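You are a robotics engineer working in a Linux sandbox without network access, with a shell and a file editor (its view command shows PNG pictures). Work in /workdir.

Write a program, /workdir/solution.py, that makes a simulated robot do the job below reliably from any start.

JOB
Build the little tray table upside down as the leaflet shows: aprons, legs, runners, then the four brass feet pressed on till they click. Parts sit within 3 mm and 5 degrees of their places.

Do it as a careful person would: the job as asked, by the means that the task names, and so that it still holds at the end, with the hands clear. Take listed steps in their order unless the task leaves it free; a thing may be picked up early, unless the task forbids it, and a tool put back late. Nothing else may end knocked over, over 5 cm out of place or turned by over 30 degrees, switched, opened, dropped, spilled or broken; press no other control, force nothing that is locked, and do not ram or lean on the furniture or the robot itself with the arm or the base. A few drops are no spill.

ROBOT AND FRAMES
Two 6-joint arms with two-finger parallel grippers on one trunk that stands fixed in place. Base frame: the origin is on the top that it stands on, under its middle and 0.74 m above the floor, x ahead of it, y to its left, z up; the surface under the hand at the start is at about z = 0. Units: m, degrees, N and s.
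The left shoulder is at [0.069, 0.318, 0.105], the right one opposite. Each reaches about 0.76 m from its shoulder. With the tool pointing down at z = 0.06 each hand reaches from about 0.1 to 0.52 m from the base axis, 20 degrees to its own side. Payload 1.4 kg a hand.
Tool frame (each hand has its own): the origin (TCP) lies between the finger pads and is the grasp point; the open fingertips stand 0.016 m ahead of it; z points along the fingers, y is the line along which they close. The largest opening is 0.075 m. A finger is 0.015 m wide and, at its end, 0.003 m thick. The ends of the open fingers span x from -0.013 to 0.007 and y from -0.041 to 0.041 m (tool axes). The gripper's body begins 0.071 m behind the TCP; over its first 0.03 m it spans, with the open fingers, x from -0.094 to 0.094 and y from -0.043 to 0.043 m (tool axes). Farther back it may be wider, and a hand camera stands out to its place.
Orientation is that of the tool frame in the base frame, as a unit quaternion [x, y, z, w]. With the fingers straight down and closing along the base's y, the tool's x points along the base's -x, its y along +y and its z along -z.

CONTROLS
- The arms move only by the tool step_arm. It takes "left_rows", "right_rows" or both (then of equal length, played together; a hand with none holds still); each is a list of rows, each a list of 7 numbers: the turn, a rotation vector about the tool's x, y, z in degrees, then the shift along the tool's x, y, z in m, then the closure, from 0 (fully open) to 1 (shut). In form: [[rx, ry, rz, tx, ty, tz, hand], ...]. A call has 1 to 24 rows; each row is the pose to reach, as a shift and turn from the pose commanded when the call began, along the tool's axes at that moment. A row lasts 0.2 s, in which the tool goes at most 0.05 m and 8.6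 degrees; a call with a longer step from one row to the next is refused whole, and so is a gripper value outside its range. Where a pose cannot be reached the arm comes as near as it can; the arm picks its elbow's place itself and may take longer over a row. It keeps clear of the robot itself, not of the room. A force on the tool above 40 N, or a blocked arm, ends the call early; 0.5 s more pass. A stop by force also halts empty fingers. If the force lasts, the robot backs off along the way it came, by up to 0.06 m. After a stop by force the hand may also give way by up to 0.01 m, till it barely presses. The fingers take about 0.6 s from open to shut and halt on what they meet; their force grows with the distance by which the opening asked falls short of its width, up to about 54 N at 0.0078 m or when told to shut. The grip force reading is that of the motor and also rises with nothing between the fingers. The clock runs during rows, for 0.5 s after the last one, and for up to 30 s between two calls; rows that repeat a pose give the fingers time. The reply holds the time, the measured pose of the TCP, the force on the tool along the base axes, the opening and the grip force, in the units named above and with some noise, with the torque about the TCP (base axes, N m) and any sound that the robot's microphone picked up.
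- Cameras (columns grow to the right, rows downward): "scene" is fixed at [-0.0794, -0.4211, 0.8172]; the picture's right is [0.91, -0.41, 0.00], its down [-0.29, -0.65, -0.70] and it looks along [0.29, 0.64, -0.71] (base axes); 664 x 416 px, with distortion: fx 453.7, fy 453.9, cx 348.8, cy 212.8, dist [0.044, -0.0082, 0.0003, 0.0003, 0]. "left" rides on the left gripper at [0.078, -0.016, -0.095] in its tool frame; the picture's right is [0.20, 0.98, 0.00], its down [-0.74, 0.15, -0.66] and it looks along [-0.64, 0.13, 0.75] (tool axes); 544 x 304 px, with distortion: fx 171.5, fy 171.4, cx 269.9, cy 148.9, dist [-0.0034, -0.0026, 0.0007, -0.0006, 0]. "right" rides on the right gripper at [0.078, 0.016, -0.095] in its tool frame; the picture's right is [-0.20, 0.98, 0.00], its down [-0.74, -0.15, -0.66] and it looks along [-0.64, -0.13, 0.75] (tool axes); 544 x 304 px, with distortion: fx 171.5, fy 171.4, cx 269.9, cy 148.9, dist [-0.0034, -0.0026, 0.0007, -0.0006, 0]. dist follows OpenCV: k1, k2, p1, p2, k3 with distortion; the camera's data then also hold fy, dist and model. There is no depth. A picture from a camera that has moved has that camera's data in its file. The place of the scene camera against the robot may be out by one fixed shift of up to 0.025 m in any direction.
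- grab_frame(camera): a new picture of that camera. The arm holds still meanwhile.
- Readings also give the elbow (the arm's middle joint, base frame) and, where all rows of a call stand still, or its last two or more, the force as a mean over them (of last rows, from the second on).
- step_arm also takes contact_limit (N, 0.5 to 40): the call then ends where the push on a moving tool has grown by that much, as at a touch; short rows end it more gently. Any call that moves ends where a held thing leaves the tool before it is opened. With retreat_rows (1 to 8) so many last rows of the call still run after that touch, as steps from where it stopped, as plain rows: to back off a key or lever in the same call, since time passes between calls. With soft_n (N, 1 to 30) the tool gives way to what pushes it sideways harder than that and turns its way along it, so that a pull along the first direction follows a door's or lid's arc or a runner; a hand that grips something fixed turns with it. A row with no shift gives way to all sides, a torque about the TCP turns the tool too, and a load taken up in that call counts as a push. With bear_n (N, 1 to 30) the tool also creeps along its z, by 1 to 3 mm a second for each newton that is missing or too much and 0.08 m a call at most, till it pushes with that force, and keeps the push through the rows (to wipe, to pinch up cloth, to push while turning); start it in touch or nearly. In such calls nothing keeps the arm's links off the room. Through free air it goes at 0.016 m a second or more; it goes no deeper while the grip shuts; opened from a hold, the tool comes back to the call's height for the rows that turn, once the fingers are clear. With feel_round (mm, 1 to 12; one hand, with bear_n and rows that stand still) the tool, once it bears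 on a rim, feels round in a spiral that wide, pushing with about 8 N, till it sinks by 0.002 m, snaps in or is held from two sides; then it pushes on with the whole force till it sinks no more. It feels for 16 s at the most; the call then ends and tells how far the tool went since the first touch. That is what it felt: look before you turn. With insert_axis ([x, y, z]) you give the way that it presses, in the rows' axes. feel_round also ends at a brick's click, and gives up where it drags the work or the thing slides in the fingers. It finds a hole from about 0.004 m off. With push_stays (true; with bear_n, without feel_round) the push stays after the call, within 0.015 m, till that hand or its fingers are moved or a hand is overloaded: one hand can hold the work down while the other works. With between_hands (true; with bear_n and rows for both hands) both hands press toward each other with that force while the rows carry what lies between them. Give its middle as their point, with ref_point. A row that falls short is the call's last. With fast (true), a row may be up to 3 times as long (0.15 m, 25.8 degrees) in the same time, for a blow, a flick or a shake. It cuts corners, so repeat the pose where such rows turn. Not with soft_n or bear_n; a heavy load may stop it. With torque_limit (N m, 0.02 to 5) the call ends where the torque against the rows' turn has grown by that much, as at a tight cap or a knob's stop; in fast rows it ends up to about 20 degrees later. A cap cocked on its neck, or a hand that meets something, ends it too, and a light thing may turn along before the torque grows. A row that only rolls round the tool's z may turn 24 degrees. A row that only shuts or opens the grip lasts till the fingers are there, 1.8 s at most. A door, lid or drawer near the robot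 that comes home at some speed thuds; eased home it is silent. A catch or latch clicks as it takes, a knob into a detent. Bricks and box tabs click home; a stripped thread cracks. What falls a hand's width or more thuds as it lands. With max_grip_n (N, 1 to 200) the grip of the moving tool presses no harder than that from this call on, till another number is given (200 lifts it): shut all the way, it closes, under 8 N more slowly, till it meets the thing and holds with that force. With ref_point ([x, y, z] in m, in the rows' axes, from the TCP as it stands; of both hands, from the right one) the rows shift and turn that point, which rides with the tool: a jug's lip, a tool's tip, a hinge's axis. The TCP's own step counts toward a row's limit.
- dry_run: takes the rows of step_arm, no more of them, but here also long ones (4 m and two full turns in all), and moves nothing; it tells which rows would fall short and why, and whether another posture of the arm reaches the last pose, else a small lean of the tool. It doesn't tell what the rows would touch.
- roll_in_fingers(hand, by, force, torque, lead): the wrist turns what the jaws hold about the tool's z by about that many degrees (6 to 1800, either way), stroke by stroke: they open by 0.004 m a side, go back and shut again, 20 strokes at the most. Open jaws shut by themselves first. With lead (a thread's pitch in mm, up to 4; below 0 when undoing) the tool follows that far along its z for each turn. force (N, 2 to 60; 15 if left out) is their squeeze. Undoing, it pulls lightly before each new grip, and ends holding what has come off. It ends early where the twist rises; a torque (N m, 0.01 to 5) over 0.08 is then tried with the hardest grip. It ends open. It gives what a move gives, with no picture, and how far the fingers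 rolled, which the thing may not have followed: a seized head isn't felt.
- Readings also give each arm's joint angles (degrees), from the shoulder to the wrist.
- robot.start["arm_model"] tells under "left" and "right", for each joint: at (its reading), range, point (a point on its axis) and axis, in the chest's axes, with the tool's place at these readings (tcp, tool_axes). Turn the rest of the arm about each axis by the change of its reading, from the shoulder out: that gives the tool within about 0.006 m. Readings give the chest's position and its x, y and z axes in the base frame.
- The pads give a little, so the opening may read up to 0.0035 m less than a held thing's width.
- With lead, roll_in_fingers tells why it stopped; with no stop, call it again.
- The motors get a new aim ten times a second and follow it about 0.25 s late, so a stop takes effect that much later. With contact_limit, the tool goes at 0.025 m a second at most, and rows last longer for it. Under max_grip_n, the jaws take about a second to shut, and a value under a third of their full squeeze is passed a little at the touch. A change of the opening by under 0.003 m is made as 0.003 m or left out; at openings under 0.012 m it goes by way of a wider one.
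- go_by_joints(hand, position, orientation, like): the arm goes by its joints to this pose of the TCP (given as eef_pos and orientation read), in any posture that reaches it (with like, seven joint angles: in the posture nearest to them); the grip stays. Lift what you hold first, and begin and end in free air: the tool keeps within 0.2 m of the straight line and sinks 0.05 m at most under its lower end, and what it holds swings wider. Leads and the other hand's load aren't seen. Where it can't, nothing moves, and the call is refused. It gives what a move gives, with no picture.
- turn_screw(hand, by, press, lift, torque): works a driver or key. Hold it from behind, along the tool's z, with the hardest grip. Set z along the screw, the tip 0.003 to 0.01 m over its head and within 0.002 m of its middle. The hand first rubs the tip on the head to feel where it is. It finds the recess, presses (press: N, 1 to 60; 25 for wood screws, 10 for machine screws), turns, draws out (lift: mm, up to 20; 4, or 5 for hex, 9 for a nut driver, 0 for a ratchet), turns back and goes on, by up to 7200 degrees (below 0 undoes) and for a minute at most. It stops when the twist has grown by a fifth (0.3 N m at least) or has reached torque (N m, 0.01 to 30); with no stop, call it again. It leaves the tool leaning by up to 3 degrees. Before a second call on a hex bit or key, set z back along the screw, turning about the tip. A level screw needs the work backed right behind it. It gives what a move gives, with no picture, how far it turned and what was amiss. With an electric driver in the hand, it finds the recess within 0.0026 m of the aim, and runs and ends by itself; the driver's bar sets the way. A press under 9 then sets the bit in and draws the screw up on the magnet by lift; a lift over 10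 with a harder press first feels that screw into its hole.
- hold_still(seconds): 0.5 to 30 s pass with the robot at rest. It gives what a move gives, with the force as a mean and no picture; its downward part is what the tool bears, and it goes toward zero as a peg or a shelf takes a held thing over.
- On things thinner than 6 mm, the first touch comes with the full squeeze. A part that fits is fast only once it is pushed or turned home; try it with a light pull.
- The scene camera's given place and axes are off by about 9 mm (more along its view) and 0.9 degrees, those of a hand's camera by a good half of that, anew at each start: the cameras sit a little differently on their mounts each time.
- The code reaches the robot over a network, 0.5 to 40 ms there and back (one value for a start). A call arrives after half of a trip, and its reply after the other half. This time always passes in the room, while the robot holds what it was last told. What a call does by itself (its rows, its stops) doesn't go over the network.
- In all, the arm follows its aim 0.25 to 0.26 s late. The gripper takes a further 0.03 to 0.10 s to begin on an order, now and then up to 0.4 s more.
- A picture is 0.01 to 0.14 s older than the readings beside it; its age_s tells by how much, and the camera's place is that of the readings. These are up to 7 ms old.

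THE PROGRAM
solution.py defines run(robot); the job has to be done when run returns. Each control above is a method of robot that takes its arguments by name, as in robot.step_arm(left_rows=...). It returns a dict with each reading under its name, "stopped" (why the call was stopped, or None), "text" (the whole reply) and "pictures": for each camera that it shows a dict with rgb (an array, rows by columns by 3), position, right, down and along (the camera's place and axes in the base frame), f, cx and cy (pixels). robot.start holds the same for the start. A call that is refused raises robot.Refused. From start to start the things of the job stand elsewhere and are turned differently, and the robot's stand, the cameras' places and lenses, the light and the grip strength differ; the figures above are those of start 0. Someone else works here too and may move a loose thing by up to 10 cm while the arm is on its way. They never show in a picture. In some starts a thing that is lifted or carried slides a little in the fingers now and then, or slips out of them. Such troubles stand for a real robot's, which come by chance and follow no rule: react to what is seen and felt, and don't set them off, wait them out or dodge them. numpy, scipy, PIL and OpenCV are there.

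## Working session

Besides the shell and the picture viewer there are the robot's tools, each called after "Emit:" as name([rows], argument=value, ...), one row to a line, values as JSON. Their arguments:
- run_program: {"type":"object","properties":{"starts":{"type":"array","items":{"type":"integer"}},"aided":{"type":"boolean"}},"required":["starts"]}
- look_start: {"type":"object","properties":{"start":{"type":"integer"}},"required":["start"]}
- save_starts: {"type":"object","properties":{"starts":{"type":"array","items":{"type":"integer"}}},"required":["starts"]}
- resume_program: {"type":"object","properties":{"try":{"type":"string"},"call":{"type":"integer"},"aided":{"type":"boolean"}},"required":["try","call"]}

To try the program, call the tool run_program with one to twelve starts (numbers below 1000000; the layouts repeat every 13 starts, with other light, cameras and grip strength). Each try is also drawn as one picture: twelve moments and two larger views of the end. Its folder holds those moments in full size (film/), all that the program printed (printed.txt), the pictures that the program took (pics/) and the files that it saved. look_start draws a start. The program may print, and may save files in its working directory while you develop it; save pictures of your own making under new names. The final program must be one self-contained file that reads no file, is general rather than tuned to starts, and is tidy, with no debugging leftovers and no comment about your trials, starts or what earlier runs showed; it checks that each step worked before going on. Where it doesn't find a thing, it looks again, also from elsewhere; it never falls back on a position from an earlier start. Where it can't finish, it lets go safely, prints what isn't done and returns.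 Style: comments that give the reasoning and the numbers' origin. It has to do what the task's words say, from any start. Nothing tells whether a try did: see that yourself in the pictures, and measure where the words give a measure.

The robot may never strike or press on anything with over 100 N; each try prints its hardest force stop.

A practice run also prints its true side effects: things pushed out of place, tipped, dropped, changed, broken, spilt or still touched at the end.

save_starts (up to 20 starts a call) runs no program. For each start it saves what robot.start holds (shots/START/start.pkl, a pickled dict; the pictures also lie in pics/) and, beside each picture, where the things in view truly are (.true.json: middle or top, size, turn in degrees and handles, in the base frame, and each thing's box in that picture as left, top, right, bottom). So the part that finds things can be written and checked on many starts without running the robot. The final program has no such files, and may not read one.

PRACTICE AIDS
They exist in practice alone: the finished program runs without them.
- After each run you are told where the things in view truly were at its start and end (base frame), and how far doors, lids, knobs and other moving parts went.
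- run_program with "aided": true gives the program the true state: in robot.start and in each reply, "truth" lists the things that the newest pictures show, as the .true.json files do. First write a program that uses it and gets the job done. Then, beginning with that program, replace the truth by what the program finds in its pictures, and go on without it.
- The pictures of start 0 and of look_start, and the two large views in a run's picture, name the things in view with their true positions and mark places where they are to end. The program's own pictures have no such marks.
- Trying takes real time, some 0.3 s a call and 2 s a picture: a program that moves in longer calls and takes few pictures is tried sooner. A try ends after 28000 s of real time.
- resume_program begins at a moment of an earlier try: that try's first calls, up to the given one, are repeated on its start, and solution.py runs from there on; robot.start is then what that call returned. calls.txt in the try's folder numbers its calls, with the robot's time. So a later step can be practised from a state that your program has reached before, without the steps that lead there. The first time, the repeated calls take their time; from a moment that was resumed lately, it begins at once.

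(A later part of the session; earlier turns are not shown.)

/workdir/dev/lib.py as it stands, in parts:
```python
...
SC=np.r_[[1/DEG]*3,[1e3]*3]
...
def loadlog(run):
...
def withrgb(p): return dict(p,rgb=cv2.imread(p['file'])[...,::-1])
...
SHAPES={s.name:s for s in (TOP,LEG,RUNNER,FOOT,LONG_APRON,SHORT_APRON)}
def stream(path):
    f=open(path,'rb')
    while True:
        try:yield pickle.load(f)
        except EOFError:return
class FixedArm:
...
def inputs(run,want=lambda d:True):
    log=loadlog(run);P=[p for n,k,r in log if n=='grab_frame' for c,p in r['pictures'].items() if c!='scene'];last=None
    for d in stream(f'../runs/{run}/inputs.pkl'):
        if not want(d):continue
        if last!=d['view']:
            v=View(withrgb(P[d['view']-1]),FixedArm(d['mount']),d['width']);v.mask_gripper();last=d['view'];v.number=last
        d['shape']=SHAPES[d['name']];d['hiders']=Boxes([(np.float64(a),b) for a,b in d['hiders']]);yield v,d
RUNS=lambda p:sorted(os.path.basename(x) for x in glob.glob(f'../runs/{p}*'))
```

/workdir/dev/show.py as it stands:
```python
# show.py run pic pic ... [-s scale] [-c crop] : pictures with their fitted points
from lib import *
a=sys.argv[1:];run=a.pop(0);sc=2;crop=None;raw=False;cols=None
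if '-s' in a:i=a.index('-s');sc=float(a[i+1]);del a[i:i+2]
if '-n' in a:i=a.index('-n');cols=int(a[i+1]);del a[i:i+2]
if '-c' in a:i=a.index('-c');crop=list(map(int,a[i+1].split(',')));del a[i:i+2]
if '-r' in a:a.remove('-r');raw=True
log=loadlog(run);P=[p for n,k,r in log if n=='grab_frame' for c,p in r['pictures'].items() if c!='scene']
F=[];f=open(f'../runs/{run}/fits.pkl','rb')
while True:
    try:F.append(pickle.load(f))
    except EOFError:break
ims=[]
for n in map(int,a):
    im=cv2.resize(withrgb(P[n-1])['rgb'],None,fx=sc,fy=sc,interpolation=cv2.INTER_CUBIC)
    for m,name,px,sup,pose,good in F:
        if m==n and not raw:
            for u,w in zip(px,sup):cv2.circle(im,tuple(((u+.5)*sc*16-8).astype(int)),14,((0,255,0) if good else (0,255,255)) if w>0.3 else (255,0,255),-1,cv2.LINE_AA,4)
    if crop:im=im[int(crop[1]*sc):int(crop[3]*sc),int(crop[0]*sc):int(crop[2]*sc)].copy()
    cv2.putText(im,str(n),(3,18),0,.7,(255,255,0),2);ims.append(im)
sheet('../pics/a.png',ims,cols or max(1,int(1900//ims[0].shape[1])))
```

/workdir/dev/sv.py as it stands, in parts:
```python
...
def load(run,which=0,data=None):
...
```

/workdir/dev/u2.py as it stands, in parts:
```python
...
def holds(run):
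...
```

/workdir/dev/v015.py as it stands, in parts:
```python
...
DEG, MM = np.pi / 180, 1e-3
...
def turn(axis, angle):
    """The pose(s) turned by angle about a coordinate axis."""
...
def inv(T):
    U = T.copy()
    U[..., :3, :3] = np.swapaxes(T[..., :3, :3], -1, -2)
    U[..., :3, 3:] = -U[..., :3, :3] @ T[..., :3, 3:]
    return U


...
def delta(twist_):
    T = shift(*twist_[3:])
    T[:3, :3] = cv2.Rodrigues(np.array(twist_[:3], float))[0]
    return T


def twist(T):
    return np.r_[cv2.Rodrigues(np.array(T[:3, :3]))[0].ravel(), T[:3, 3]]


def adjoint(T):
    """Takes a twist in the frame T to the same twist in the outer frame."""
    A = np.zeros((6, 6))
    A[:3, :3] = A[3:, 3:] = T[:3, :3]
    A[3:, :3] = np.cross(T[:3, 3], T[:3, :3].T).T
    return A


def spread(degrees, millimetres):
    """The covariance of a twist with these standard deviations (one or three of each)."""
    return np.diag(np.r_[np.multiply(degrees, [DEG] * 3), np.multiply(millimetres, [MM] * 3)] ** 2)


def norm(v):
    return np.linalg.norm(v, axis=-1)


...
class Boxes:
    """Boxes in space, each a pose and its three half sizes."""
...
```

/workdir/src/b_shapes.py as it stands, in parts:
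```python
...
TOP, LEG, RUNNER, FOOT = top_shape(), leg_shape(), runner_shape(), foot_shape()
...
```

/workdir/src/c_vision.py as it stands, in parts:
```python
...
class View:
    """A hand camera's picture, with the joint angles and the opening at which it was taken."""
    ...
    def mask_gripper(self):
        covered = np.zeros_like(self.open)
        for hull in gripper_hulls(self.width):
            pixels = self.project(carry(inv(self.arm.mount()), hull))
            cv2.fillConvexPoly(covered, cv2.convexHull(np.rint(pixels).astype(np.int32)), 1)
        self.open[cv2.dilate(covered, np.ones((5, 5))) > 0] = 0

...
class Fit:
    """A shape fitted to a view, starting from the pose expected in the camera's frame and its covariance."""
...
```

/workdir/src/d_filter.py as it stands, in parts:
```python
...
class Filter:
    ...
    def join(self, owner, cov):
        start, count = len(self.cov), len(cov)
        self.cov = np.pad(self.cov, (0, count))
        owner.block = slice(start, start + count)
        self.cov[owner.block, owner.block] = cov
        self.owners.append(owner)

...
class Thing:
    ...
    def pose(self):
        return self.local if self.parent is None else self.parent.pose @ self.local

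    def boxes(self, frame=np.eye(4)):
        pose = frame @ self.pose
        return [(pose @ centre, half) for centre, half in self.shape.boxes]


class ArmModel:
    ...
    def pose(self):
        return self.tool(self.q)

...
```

```bash
cd /workdir/dev && (python3 v2.py 015_start2 015_start30 015_start31 -p -v > /tmp/o1.txt & python3 v2.py 015_start32 015_start33 015_start34 015_start36 015_start37 015_start38 014_start22 -p -v > /tmp/o2.txt; wait); cat /tmp/o1.txt /tmp/o2.txt | grep -v "found \(top\|leafl\|bask\|long\|short\|leg \[\|runner\|foot\)" | grep "^0\|tray\|foot" | cut -c1-110
```

```text
      found apron tray [310.03 -61.6   -0.01] 0.57 0.28 44.06 False
      found leg tray [305.78 549.27  -0.68] 0.47 0.27 29.46 False
015_start26 cpu 8 8 21 19
   apron tray   [-2.4  0.4 -0.6] -0.4 
   leg tray     [ 2.1  0.7 -1.5] -0.5 
   foot         [ 1.8  0.8 -0.3]  [0.8 0.8]
   foot         [ 0.9  1.  -1.4]  [-0.4 -0.2]
   foot         [ 2.6  0.4 -0.4]  [0.2 0.4]
   foot         [ 2.6  0.7 -0.4]  [ 0.5 -0.2]
      found leg tray [308.12 443.83  -0.06] 0.55 0.29 39.71 False
      found apron tray [ 313.94 -169.79   -0.23] 0.5 0.25 36.08 False
015_start27 cpu 9 5 20 19
   leg tray     [ 2.6  0.3 -0.7] -0.5 
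   apron tray   [-0.9 -0.7 -1. ] -0.9 
   foot         [ 1.8  1.7 -1.4]  [-0.2 -0.4]
   foot         [ 2.9 -0.2 -0.8]  [0.2 0.3]
   foot         [ 4.   0.6 -0.9]  [-0.3  0.1]
   foot         [ 3.2  0.1 -0.5]  [-1.   0.8]
      found apron tray [ 305.96 -461.87   -0.43] 0.61 0.29 46.53 False
      found leg tray [294.17 148.3    0.01] 0.55 0.27 39.93 False
015_start28 cpu 8 5 19 19
   apron tray   [-1.2 -0.7 -1.3] -0.4 
   leg tray     [ 3.   0.8 -0.6] -0.1 
   foot         [ 4.  -0.4 -0.8]  [1.1 1. ]
   foot         [ 2.7 -0.4 -1. ]  [ 1.1 -0.2]
   foot         [ 4.   0.1 -0.9]  [0.5 0.9]
   foot         [ 2.5 -1.3 -0.6]  [ 1.9 -0.4]
      found apron tray [319.87 -62.82   0.04] 0.55 0.28 40.69 False
      found leg tray [318.05 548.18  -0.28] 0.5 0.28 30.87 False
015_start29 cpu 8 5 20 19
   apron tray   [ 1.5 -0.1 -0.7] 0.5 
   leg tray     [-2.3  0.7 -1.1] 0.4 
   foot         [-1.7  0.9 -1. ]  [-0.2  0.2]
   foot         [-1.5  1.1 -0.7]  [-0.2  1. ]
   foot         [-2.2  2.1 -0.7]  [-0.5  0.1]
   foot         [-4.1  0.4  0.4]  [-0.2 -0.6]
      found apron tray [ 298.3  -465.49   -0.12] 0.56 0.28 39.36 False
      found leg tray [305.95 145.91  -0.38] 0.54 0.25 35.25 False
015_start30 cpu 8 5 20 19
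   apron tray   [ 2.6  0.7 -0.7] 0.5 
   leg tray     [-2.2  0.8 -1.1] 0.8 
   foot         [-0.8 -0.4 -1. ]  [0.6 0.9]
   foot         [-1.7  0.6 -0.7]  [0.1 0.6]
   foot         [-1.2  0.8 -1. ]  [0.2 0.1]
   foot         [-1.6  2.4 -0.8]  [0.4 2.8]
      found apron tray [ 291.84 -165.72   -0.41] 0.55 0.28 43.02 False
      found leg tray [294.18 445.56  -0.63] 0.54 0.3 39.48 False
015_start31 cpu 8 5 20 19
   apron tray   [-0.1  0.5 -1. ] 0.1 
   leg tray     [ 0.3  0.5 -1.6] 0.1 
   foot         [ 0.3  0.2 -1.6]  [ 0.3 -0.1]
   foot         [-0.4  0.8 -0.7]  [-0.1 -0.8]
   foot         [ 0.8  0.8 -1.1]  [-0.   0.5]
   foot         [ 1.5  1.3 -1.4]  [-0.6  1.3]
      found apron tray [ 250.31 -529.83   -0.16] 0.57 0.29 41.65 False
      found leg tray [249.86  92.07  -0.3 ] 0.57 0.28 40.28 False
015_start32 cpu 8 6 20 19
   apron tray   [ 4.1 -0.3 -0.8] 0.9 
   leg tray     [-2.1  0.1 -1.1] 0.4 
   foot         [-2.7  0.5  0. ]  [-0.2  0.3]
   foot         [-0.6  0.7 -1.4]  [0.4 0. ]
   foot         [-0.8  0.9 -1.1]  [0.1 0.4]
   foot         [-2.4 -1.5  0. ]  [ 0.5 -0.1]
      found apron tray [ 316.01 -163.84   -0.59] 0.59 0.28 46.37 False
      found leg tray [305.79 453.71  -0.41] 0.44 0.25 25.85 False
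015_start33 cpu 10 7 21 19
   apron tray   [-1.6 -0.6 -1.2] -0.2 
   leg tray     [ 0.9 -0.2 -1.2] -0.1 
   foot         [ 0.5 -0.3 -1.4]  [-0.2  0.2]
   foot         [ 0.3  1.  -1. ]  [-1.2 -0.5]
   foot         [ 1.3 -0.2 -0.9]  [-0.4  0.4]
   foot         [ 1.3 -0.1 -1.5]  [-0.4  0.2]
      found apron tray [298.09 -63.22  -0.81] 0.55 0.29 42.49 False
      found leg tray [297.98 550.22  -0.51] 0.51 0.3 33.59 False
015_start34 cpu 9 5 22 19
   apron tray   [-0.9  1.3 -1.4] -0.2 
   leg tray     [ 2.2  0.6 -1.1] -0.5 
   foot         [ 1.6  0.3 -0.6]  [1.  0.4]
   foot         [ 1.2 -0.1 -0.8]  [0.6 0. ]
   foot         [ 2.3  0.1 -0.9]  [ 0.9 -0.8]
   foot         [ 1.3 -0.6 -1.2]  [ 0.3 -0.2]
      found apron tray [ 315.98 -166.18   -0.63] 0.6 0.32 53.71 False
      found leg tray [314.07 441.56  -0.29] 0.54 0.29 38.32 False
015_start36 cpu 9 5 19 19
   apron tray   [ 0.9 -1.  -1.3] 0.3 
   leg tray     [-0.3 -0.3 -1.3] 0.1 
   foot         [ 0.  -0.5 -0.4]  [ 0.3 -0. ]
   foot         [-0.2 -1.1 -0.3]  [ 0.4 -0.3]
   foot         [-0.8 -0.6  0.1]  [ 0.5 -0.6]
   foot         [-1.1  0.8 -0.6]  [-0.8 -0.4]
      found leg tray [316.14 541.43  -0.91] 0.5 0.28 30.05 False
      found apron tray [315.89 -55.35  -0.05] 0.43 0.25 28.54 False
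015_start37 cpu 9 8 19 19
   leg tray     [ 0.7  0.  -1.7] -0.1 
   apron tray   [-0.9  1.  -0.6] -0.2 
   foot         [ 0.4 -0.5 -0.8]  [ 0.5 -0.1]
   foot         [ 0.7  0.8 -1.3]  [-0.7  0.1]
   foot         [ 1.2  0.2 -1.3]  [-0.2  0.4]
   foot         [-0.3  0.1 -0.6]  [-0.2 -0.7]
      found apron tray [303.95 -73.86  -0.5 ] 0.51 0.28 40.54 False
      found leg tray [300.01 548.08  -0.63] 0.53 0.29 34.99 False
015_start38 cpu 8 5 19 19
   apron tray   [-0.1  0.5 -1.3] -0.4 
   leg tray     [-0.3  0.8 -1.6] -0.0 
   foot         [ 0.5  1.  -1.2]  [-0.1  0.8]
   foot         [ 0.7  1.  -1.6]  [-0.2  1.1]
   foot         [ 0.3  0.5 -0.6]  [0.2 0.6]
   foot         [-0.2  0.5 -0.1]  [ 0.5 -0. ]
      found apron tray [270.04 -20.21  -0.45] 0.5 0.29 39.78 False
      found leg tray [253.91 583.57  -0.46] 0.51 0.29 31.25 False
014_start22 cpu 8 5 21 19
   apron tray   [ 0.1  0.7 -0.8] -0.2 
   leg tray     [-0.4  1.4 -1.3] 0.6 
   foot         [ 1.   1.4 -1.2]  [0.2 1.2]
   foot         [ 0.1  0.6 -0.6]  [1.1 0.6]
   foot         [ 0.4  1.1 -0.9]  [-0.2  1.9]
   foot         [ 0.1  0.8 -1. ]  [ 2.3 -0.1]
```

```bash
cd /workdir/dev && cat u2.py && python3 u2.py 015 2>&1 | awk 'length<200' | head -70; cat u5.py
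```

```text
# true pose of the held part in the believed tool frame, per hold
from lib import *
def holds(run):
    log=loadlog(run);tops={}
    for d in stream(f'../runs/{run}/inputs.pkl'):
        if d['name']=='top':tops[d['view']]=d
    pic=0;cur=None;out=[];top=None;W={}
    for i,(n,k,r) in enumerate(log):
        for t in r.get('truth') or []:
            if t['name']=='tray table top':top=t
        if n=='step_arm':
            s='left' if 'left_rows' in k else 'right';cl=k[s+'_rows'][-1][6]
            if cl==1 and r[s+'_width']>.005:
                if W.get(s) is None:W[s]=[];out.append((i,s,W[s]))
            else:W[s]=None
            if r['stopped'] and 'left the tool' in r['stopped']:out[-1][2].append((i,None,'DROP '+r['stopped'][:20]+str(r.get('heard')),None))
        if n=='grab_frame' and k['camera']!='scene':
            pic+=1;s=k['camera']
            if W.get(s) is not None and pic in tops and top:
                d=tops[pic];B=d['camera']@d['pose'];Tt=truepose(top)
                if (inv(B)@Tt)[0,0]<0:Tt=Tt@turn(Z,np.pi)
                tool=d['camera']@inv(d['mount']);best=None
                for t in r.get('truth') or []:
                    if t['name'] in KIND and t['name']!='tray table top':
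                        c=(B@inv(Tt)@np.r_[t['centre'],1])[:3]-tool[:3,3]
                        if best is None or norm(c)<norm(best[0]):best=(c,t)
                if best and norm(best[0])<.08:W[s].append((i,pic,best[1],best[0],tool))
    return out
if __name__=='__main__':
  for run in RUNS(sys.argv[1]):
    print(run)
    for i,s,h in holds(run):
        g=[x for x in h if x[1]]
        if not g:print('  ',i,s,h);continue
        print('  ',i,s[0],g[0][2]['name'][:11],' '.join(('%.0f/%d'%((x[3][2]-g[0][3][2])*1e3,x[2].get('tilt',0)) if x[1] else x[2]) for x in h)[:150])
015_start26
   94 l long apron 0/0 0/0 1/1 1/0 1/0 1/1
   120 l long apron 0/1 -0/1 -0/0 0/0 0/0 0/0 2/2
   221 l long apron 0/2 -0/2 1/0 1/0 1/0 1/0 1/0
   252 l short apron 0/0 0/0 0/1 0/0 0/0 0/0
   279 l short apron 0/0 -1/1 -1/2 -1/1 -0/1 0/1
   308 l forked leg 0/1 -0/0 -0/1 -0/0 -1/0 -0/0 0/0
   338 l forked leg 0/0 0/0 -0/0 -0/0 -1/0 -0/0 0/1
   367 l forked leg 0/1 -1/0 -1/1 -1/0 -1/0 -0/0
   393 l forked leg 0/0 -1/0 -0/0 -1/0 0/0 -1/0 0/1 -0/0 -0/0 -1/0 -0/1
   431 l foot runner 0/0 -1/1 1/1 1/1 1/1 1/1 1/1
   460 l foot runner 0/5 -1/6 1/1 1/1 1/0 1/0
   488 l brass foot 0/0 -1/1 -0/0 -1/0 -0/0 0/1
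   515 l brass foot 0/1 -0/1 -0/0 -1/2 -0/2 1/1 -0/2 0/1 -0/2 0/1 -0/2 -1/2
   558 l brass foot 0/0 0/1 -0/1 0/0 -0/0 0/1
   588 l brass foot 0/1 -0/0 -1/0 -1/0 -1/1 -1/0 -0/1
015_start27
   93 r long apron 0/0 -1/1 0/1 0/1 0/0 -0/0 0/0
   122 r long apron 0/0 -0/1 -2/2 -1/2 -1/2 -1/2 0/0
   152 r short apron 0/1 -0/0 0/1 0/0 0/1
   181 l short apron 0/0 0/0 -1/0 -0/1 -0/0
   206 l forked leg 0/0 -0/1 1/0 -0/1 0/0 0/0
   235 l forked leg 0/0 -1/0 0/1 -0/0 0/0 1/0
   261 l forked leg 0/0 -1/0 -1/0 -1/0 -0/0 0/0
   288 l forked leg 0/0 -0/0 -0/0 -0/0 -1/0 -0/0
   315 l foot runner 0/1 -1/1 -0/1 -0/1 0/1
   340 l foot runner 0/0 0/1 -0/0 1/1 0/0 0/1
   368 l brass foot 0/0 -0/0 -0/1 0/0 -0/0 -0/1
   397 l brass foot 0/0 -1/1 DROP stopped in row 19 (lthud
   483 l brass foot 0/180 -1/180 -0/180 -0/180 0/179 -1/180 -0/179 -0/180 -0/179 -0/180 -0/179 -1/180 -1/179 0/178 -1/179 -0/178 -1/179 -1/178 -1/179 -0/178 -1/179 -0/178
   735 l brass foot 0/0 -1/0 -0/0 -1/0 -0/1
   841 left []
   922 l brass foot 0/0 -0/0 -0/1 -0/0 -0/1
   1031 left []
   1116 left []
   1359 left []
015_start28
   91 r long apron 0/0 -1/0 1/0 1/0 1/0
   115 r long apron 0/1 -0/1 -0/1 0/1 0/1
   139 r short apron 0/1 -0/1 1/1 1/0 1/0 1/0
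   166 r short apron 0/0 0/1 -0/0 -0/0 -0/0 0/0
   194 l forked leg 0/0 0/0 -1/0 -0/0 -1/0 -0/1 -1/0 -1/0 -1/0 -1/1 -1/1 -1/0 -1/0 0/0
   242 r forked leg 0/1 -0/0 -0/0 0/0 0/0
   269 r forked leg 0/0 -0/0 -1/0 -0/0 -0/0
   297 l forked leg 0/0 -0/0 -1/0
   321 r forked leg 0/1 -1/1 -0/1 -1/0 0/1
   346 r foot runner 0/7 -1/7 -0/1 -1/1 -1/0
   371 r foot runner 0/10 -0/10 -1/5 -2/2 -2/2
   476 r brass foot 0/0 -1/0 1/1 0/0 0/0
   506 r brass foot 0/0 0/0 -1/0 -1/0 0/1
   535 l brass foot 0/0 -0/1 -0/1 0/1 -1/1 -0/1 -0/1 -0/1 -0/1 -0/1 -0/1 -0/1 0/1 -1/1 -0/1 0/3 -1/3 0/3 -1/4 -1/3 -1/3 -0/3 0/3 -1/3
015_start29
   93 l long apron 0/1 -1/1 -0/0 -0/0 0/0 0/1
   121 l long apron 0/0 -0/1 -3/4 -3/4 -0/0
   145 l short apron 0/0 -0/0 0/0 0/0 0/0
   169 l short apron 0/0 -0/0 1/1 -0/0 1/0 0/0
   196 l forked leg 0/0 -1/0 -0/0 0/0 0/0 0/0
   223 l forked leg 0/1 -0/0 -1/0 -0/0 -1/0 0/0
   252 l forked leg 0/0 -1/1 -0/1 -1/0 -0/0 -1/0 -0/1 -1/0 -1/1 -0/1 -0/1 0/0
   293 l forked leg 0/0 -0/0 0/0 0/0 0/0 0/0
   323 l foot runner 0/9 -1/8 2/0 2/0 2/0
   350 l foot runner 0/0 -0/1 1/1 0/1 0/0
   375 l brass foot 0/0 -0/1 0/0 0/1 0/0
   402 l brass foot 0/0 -1/0 0/1 -0/3 -0/2 0/1
   506 l brass foot 0/1 -1/1 -0/0 -0/1 -1/0 -0/1
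   536 l brass foot 0/0 -1/0 0/0 -0/0 -0/0 -0/1
015_start30
   92 r long apron 0/0 DROP stopped in row 5 (riNone
   178 r long apron 0/0 0/0 1/0 1/0 1/0
   202 r long apron 0/0 -1/0 1/1 1/0 1/0
# believed against true offset of the held part at 'seen' and 'down'
from lib import *
import re
def nums(s):return np.array([float(x) for x in re.findall(r'-?\d+\.?\d*(?:e-?\d+)?',s)])
ZC={'forked leg':69.5,'foot runner':113,'brass foot':125.5,'long apron':27,'short apron':27}
for run in RUNS(sys.argv[1]):
    log=loadlog(run);top=None;L={}
    kind=None;first=False;slid=0
    for line in open(f'../runs/{run}/log.txt'):
        w=line.split()
        if len(w)<3 or not w[0].isdigit():continue
        if w[2]=='MOVE':
            kind=w[3] if w[3] not in('long','short') else w[3]+' apron';first=True;slid=0;rest=line
            g=re.findall(r'\[[^\]]*\]',line);goal=nums(g[1]) if len(g)>2 else None
        if w[2]=='SLID':slid=1
        if w[2]=='down' and first and kind==sys.argv[2] and not slid:
            i=int(w[0]);b=nums(line[line.index('['):])[:6];first=False
            for j in range(i,0,-1):
                tt=[t for t in log[j][2].get('truth') or [] if t['name']=='tray table top']
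                if tt:break
            top=truepose(tt[0]);c=[(carry(inv(top),np.array([t['centre']]))[0]*1e3,t) for t in log[i][2]['truth'] if kind in t['name']]
            best=None
            for sg in (1,-1):
                for p,t in c:
                    e=p*(sg,sg,1)-(goal[0],goal[1],ZC[t['name']])
                    if abs(e[0])<8 and abs(e[1])<8 and (best is None or abs(e[2]-b[5])<abs(best[2]-b[5])):best=e
            s='left' if 'left' in rest else 'right'
            print(run,i,s[0],'believed z %.1f'%b[5],'true z',best[2].round(1) if best is not None else None,'F',log[i-1][2][s+'_ft_force'][2],'tilt %.0f'%norm(nums(g[2])[:2]))
```

```bash
cd /workdir/dev && cat > v3.py <<'E'
# slide hypothesis on held parts: as recorded, and with a made-up slide
from u2 import *
out=[]
for run in RUNS(sys.argv[1]):
    log=loadlog(run);P=[p for n,k,r in log if n=='grab_frame' for c,p in r['pictures'].items() if c!='scene'];tops={};held={}
    for d in stream(f'../runs/{run}/inputs.pkl'):
        if d['name']=='top':tops[d['view']]=d
        elif d['parent']=='Arm' and d['view'] not in held:held[d['view']]=d
    for i,s,h in holds(run):
        g=[x for x in h if x[1]];ref=None
        for x in g[:9]:
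            d=tops[x[1]]
            if ref is None:
                if x[1] in held:ref=held[x[1]];z0=x[3][2];t0=x[2].get('tilt',0)
                continue
            sh=SHAPES[ref['name']];v=View(withrgb(P[x[1]-1]),FixedArm(d['mount']),d['width']);v.mask_gripper()
            E=ref['pose'] if ref['quality']>.4 else ref['expected'];local=d['mount']@E
            hid=Boxes([(np.float64(a),b) for a,b in d['hiders'] if not any(np.allclose(b,h) for _,h in sh.boxes) or norm((inv(E)@a)[:2,3])>.012]+[(d['pose']@TOP.boxes[0][0],TOP.boxes[0][1])])
            pads=turn(Y,np.arctan2(local[0,2],local[2,2]));into=adjoint(inv(local)@pads)
            cov=into@spread((0,2.5,0),(.8,0,3))@into.T;row=[]
            for sl in (np.zeros(6),np.array([0,2.5*DEG*(-1)**i,0,0,0,3*MM])):
                E2=inv(d['mount'])@pads@delta(sl)@inv(pads)@local
                f0=Fit(v,sh,E2,spread(.2,.2),hid);f1=Fit(v,sh,E2,spread(.2,.2)+cov,hid)
                ch=twist(inv(pads)@d['mount']@f1.pose@inv(local)@pads)*SC
                row+=[f0.merit,f1.merit,ch[1],ch[5]]
            out.append((run,x[1],ref['name'],(x[3][2]-z0)*1e3,x[2].get('tilt',0),*row))
pickle.dump(out,open(f'/tmp/slide_{sys.argv[1]}.pkl','wb'))
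E
time (python3 v3.py 015_start2 & python3 v3.py 015_start3; wait)
cat > v4.py <<'E'
from lib import *
out=sum([pickle.load(open(f,'rb')) for f in glob.glob('/tmp/slide_*.pkl')],[])
for name in SHAPES:
    R=[o for o in out if o[2]==name]
    if not R:continue
    A=np.array([o[3:] for o in R]);print(name,len(R),'merit still',np.percentile(A[:,2],[5,25,50,75]).round(2))
    for m in (.05,.1,.15,.2,.3):
        fp=A[:,3]>A[:,2]+m;tp=A[:,7]>A[:,6]+m;ok=tp&(abs(A[:,9])<1.2)&(abs(A[:,8])<(1.5 if name!='foot' else 9))
        print('   margin',m,'fires',fp.sum(),'with made-up slide: fires',tp.sum(),'right',ok.sum())
    for o in R:
        if o[6]>o[5]+.12:print('      ',o[0],o[1],np.round(o[3:9],2))
E
python3 v4.py
```

```text
leg 173 merit still [0.32 0.41 0.52 0.61]
   margin 0.05 fires 15 with made-up slide: fires 151 right 107
   margin 0.1 fires 3 with made-up slide: fires 129 right 96
   margin 0.15 fires 0 with made-up slide: fires 93 right 71
   margin 0.2 fires 0 with made-up slide: fires 60 right 48
   margin 0.3 fires 0 with made-up slide: fires 22 right 12
       015_start34 111 [-0.19  0.    0.47  0.61 -0.03  0.88]
runner 65 merit still [0.41 0.57 0.61 0.69]
   margin 0.05 fires 0 with made-up slide: fires 63 right 56
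   margin 0.1 fires 0 with made-up slide: fires 61 right 56
   margin 0.15 fires 0 with made-up slide: fires 53 right 51
   margin 0.2 fires 0 with made-up slide: fires 43 right 42
   margin 0.3 fires 0 with made-up slide: fires 26 right 25
foot 94 merit still [0.   0.13 0.59 0.74]
   margin 0.05 fires 27 with made-up slide: fires 67 right 31
   margin 0.1 fires 14 with made-up slide: fires 61 right 28
   margin 0.15 fires 9 with made-up slide: fires 55 right 28
   margin 0.2 fires 7 with made-up slide: fires 51 right 26
   margin 0.3 fires 5 with made-up slide: fires 49 right 26
       015_start26 201 [ 0.71  1.    0.75  0.9  -1.07 -0.05]
       015_start26 213 [-0.58  1.    0.24  0.58 -1.77  1.43]
       015_start26 214 [-0.2   0.    0.31  0.45 -1.01  1.31]
       015_start26 215 [-0.27  0.    0.23  0.58 -1.39  1.39]
       015_start26 223 [-0.63  0.    0.35  0.6  -2.19  0.01]
       015_start26 224 [-0.14  0.    0.51  0.65 -2.18 -0.11]
       015_start26 226 [-0.31  0.    0.54  0.69 -2.22 -0.13]
       015_start29 151 [ 0.5   3.    0.24  0.68 -1.13 -2.02]
       015_start29 152 [ 0.44  2.    0.32  0.76  1.44 -0.72]
       015_start29 153 [ 0.78  1.    0.05  0.8  -0.98 -2.01]
       015_start30 318 [0.94 0.   0.42 0.68 1.31 1.8 ]
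       015_start30 322 [1.31 2.   0.59 0.74 1.31 1.7 ]
long apron 95 merit still [0.35 0.51 0.6  0.64]
   margin 0.05 fires 17 with made-up slide: fires 75 right 55
   margin 0.1 fires 11 with made-up slide: fires 59 right 45
   margin 0.15 fires 8 with made-up slide: fires 43 right 35
   margin 0.2 fires 6 with made-up slide: fires 30 right 24
   margin 0.3 fires 3 with made-up slide: fires 11 right 8
       015_start26 46 [ 0.24  0.    0.21  0.52 -0.66  3.24]
       015_start26 47 [0.55 0.   0.35 0.51 3.55 0.39]
       015_start26 48 [ 0.86  0.    0.32  0.6  -0.74  3.11]
       015_start26 49 [0.93 0.   0.43 0.55 2.62 1.06]
       015_start26 50 [ 2.67  2.    0.37  0.68 -0.61  2.84]
       015_start27 50 [-1.2   2.    0.48  0.63  0.99 -2.27]
       015_start34 37 [ 0.1   0.    0.33  0.66 -0.09  1.82]
       015_start34 39 [ 0.07  0.    0.43  0.71 -0.13  1.86]
       015_start34 40 [-0.74  0.    0.38  0.67 -0.06  1.89]
       015_start34 41 [-0.13  1.    0.45  0.62  0.77  1.4 ]
short apron 86 merit still [0.36 0.44 0.52 0.58]
   margin 0.05 fires 22 with made-up slide: fires 65 right 29
   margin 0.1 fires 11 with made-up slide: fires 34 right 20
   margin 0.15 fires 8 with made-up slide: fires 26 right 15
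   margin 0.2 fires 3 with made-up slide: fires 18 right 9
   margin 0.3 fires 2 with made-up slide: fires 6 right 3
       015_start26 98 [-0.15  1.    0.38  0.57 -0.8   2.  ]
       015_start26 100 [ 0.06  0.    0.34  0.56 -0.66  1.95]
       015_start26 101 [ 0.26  0.    0.41  0.58 -0.31  1.81]
       015_start34 61 [ 0.3   0.    0.43  0.56 -0.47  1.02]
       015_start36 55 [-1.66  1.    0.42  0.58 -1.07 -3.03]
       015_start36 56 [-2.48  0.    0.37  0.53 -1.09 -3.25]
       015_start36 57 [-1.36  1.    0.18  0.54 -1.66 -3.1 ]
       015_start36 59 [-2.04  0.    0.39  0.53 -1.55 -3.18]
       015_start36 60 [-2.07  1.    0.17  0.55 -1.7  -3.18]
       015_start36 61 [-2.36  0.    0.33  0.5  -1.35 -3.18]
real	0m17.631s
user	0m30.605s
sys	0m0.252s
```

```bash
cd /workdir/dev && ./LL 015_start26 104 140 | grep -v " slide "; python3 show.py 015_start26 40 41 42 43 44 45 46 47 50 -s 1.15 -n 3
```

```text
 104  218.5 lowered [-0.29  0.06 -0.17 -0.69 -0.21  3.45]
 105  220.8 lowered [-0.37  0.13 -0.16 -1.11 -0.6  -1.08]
      pic 39 left w7.3
        fit top  328 q0.93 s1.3   [-0.  -0.  -0.  -0.2 -0.1 -0.1]
 106  220.8 down [-0.42  0.04 -0.07  0.1   0.03 -1.08] -0.99
      pic 40 left w16.3
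        fit top  388 q0.92 s3.3   [-0.2  0.1 -0.1 -0.7 -0.6  0.6]
        fit long apron  99 q0.54 s0.6   [-0.  -0.1 -0.   0.2 -0.3  0.3]
 111  226.0 check long apron 99 0.54 True 0.77 2663.0
 111  226.0 released [-0.44 -0.06 -0.1   0.31 -0.31 -0.78] True
 111  226.0 MOVE long apron left  [404.49 -61.18   4.16] [ 0. 66. 11.] True 1.55 [ 15.69   0.   179.32 -44.78  -0.   -28.3 ]
      pic 41 left w16.3
        fit top  15 q0.73 s1.5   [-0.1  0.  -0.1 -0.3 -0.6 -0. ]
        fit long apron  192 q0.55 s0.6   [-0.   0.  -0.  -0.5  0.4  0.9]
 114  229.4 check long apron 192 0.55 True 0.78 2747.0
      pic 42 left w16.3
        fit long apron  126 q0.46 s0.6   [ 0.   0.  -0.1 -0.1  0.  -0.1]
 117  235.2 check long apron 126 0.46 True 0.79 1995.0
      pic 43 left w16.3
        fit long apron  121 q0.50 s0.9   [ 0.1  0.   0.1  0.6 -0.6 -0.1]
 119  239.3 at part [-0.68  0.83  0.29]
      pic 44 left w7.1
      pic 45 left w7.1
        fit long apron held 57 q0.33 s0.8  BAD [ 0.   0.   0.3 -0.1 -0.1  0. ]
 123  242.4 MOVE long apron left held [404.92 -60.09  44.74] [ 0. 66. 11.] True 0.77 [ 16.05  -0.   179.28 -43.61  -0.   -29.73]
      pic 46 left w7.1
        fit top  211 q0.88 s3.1   [ 0.2 -0.   0.1  0.8  0.3 -0.7]
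        fit long apron held 57 q0.21 s0.5  BAD [-0.  -0.  -0.1  0.  -0.1  0. ]
      pic 47 left w7.1
        fit top  192 q0.88 s2.5   [ 0.  -0.   0.1  0.6 -0.2 -0.3]
 127  249.3 seen 0 [ 0.23 -0.14  0.1   0.9   1.15  9.  ]
      pic 48 left w7.1
        fit top  194 q0.88 s2.0   [ 0.  -0.  -0.2 -0.6  0.2 -0. ]
 129  252.9 seen 0 [-0.15 -0.15  0.09  1.47 -0.67 10.67]
      pic 49 left w7.1
        fit top  193 q0.87 s1.6   [ 0.   0.  -0.1 -0.5  0.1 -0.1]
 131  256.4 seen 0 [ 0.04 -0.17  0.14  1.25  0.7   8.6 ]
 132  259.8 lowered [-0.16  0.21 -0.13 -2.05 -0.46  4.75]
 133  262.1 lowered [-0.59  0.75 -0.   -4.02 -0.62  0.73]
      pic 50 left w7.1
        fit top  201 q0.88 s1.5   [ 0.  -0.  -0.   0.2  0.1 -0.2]
 134  262.1 down [-0.67  0.7  -0.02 -3.55 -0.06  0.52] 1.79
      pic 51 left w16.2
        fit top  313 q0.80 s1.3   [ 0.1 -0.1 -0.1  0.   0.3 -0.3]
        fit long apron  98 q0.47 s1.3 MOVED  [ 0.   0.6  0.4 -2.2  0.4  3.3]
 139  267.4 check long apron 98 0.47 True 0.79 2566.0
 139  267.4 released [-0.64  1.29  0.42 -5.72  0.39  3.85] False
 139  267.4 SETBACK a long apron isn't seated
```

View /workdir/pics/a.png

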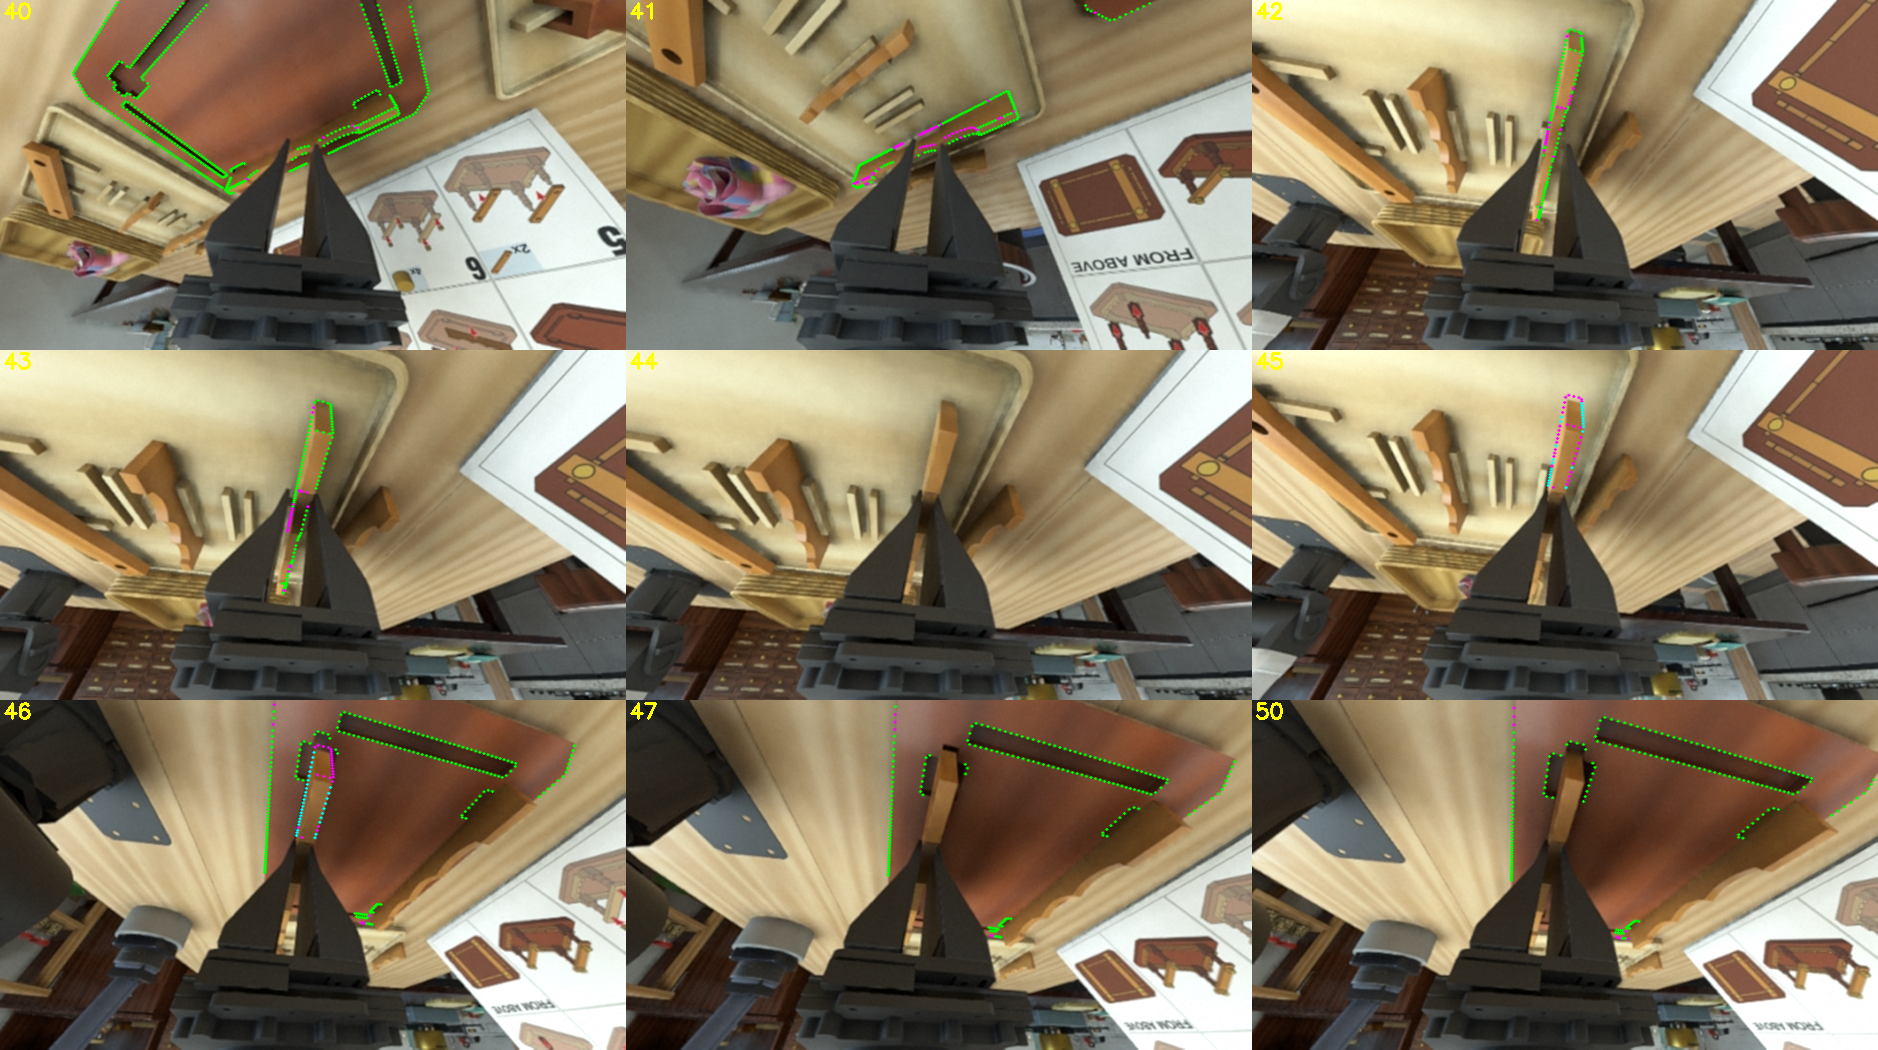

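```bash
cd /workdir/dev && cat > v5.py <<'E'
from lib import *
import re
def nums(s):return np.array([float(x) for x in re.findall(r'-?\d+\.?\d*(?:e-?\d+)?',s)])
R={}
for run in RUNS(sys.argv[1]):
    L=[l.split() for l in open(f'../runs/{run}/log.txt')];L=[w for w in L if len(w)>2 and w[0].isdigit() and w[2]!='slide']
    for k,w in enumerate(L):
        if w[2]=='MOVE':kind=w[3];slid=0
        if w[2]=='SLID':slid=1
        if w[2]=='down' and not slid:
            b=nums(' '.join(w[3:]));nxt=[x for x in L[k+1:k+12] if x[2] in('released','seen','MOVE','SETBACK')]
            out=nxt[0][2]+(nxt[0][-1] if nxt[0][2]=='released' else '') if nxt else ''
            R.setdefault((kind,out),[]).append((round(float(norm(b[3:5])),1),round(float(b[6]),1)))
for k,v in sorted(R.items()):
    a=np.array(v);print(k,len(v),'lateral',np.percentile(a[:,0],[50,90,100]).round(1),'height',np.percentile(a[:,1],[0,10,50,90,100]).round(1),[x for x in v if x[0]>2 and x[1]<5])
E
python3 v5.py 015
```

```text
('foot', '') 2 lateral [0.6 0.7 0.7] height [0.  0.2 0.8 1.4 1.6] []
('foot', 'MOVE') 14 lateral [1.  1.6 2.3] height [-0.7 -0.3  0.6  1.5  2.1] [(2.3, 1.1)]
('foot', 'SETBACK') 1 lateral [1.2 1.2 1.2] height [-3.9 -3.9 -3.9 -3.9 -3.9] []
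('foot', 'seen') 18 lateral [1.2 2.3 3.2] height [-5.6 -5.1  3.4  9.9 10. ] []
('leg', 'releasedTrue') 40 lateral [0.6 1.2 1.7] height [-1.2 -1.1 -0.3  0.4  0.8] []
('leg', 'seen') 12 lateral [1.5 3.  3.8] height [4.6 4.9 6.4 6.6 6.8] []
('long', 'releasedFalse') 1 lateral [3.6 3.6 3.6] height [1.8 1.8 1.8 1.8 1.8] [(3.6, 1.8)]
('long', 'releasedTrue') 24 lateral [0.7 1.4 3.1] height [-2.2 -1.6 -0.5  1.1  3.4] [(3.1, 3.4)]
('long', 'seen') 2 lateral [0.6 0.8 0.9] height [6.2 6.2 6.2 6.3 6.3] []
('runner', 'releasedTrue') 18 lateral [0.7 1.6 2.2] height [-0.6 -0.5  0.2  1.1  1.6] [(2.2, 1.6)]
('runner', 'seen') 2 lateral [2.7 2.7 2.7] height [22.7 22.8 23.2 23.5 23.6] []
('short', 'releasedTrue') 22 lateral [0.4 1.1 1.7] height [-1.8 -1.5 -0.8  0.2  2.2] []
('short', 'seen') 5 lateral [1.4 1.5 1.6] height [8.3 8.4 8.7 8.9 8.9] []
```

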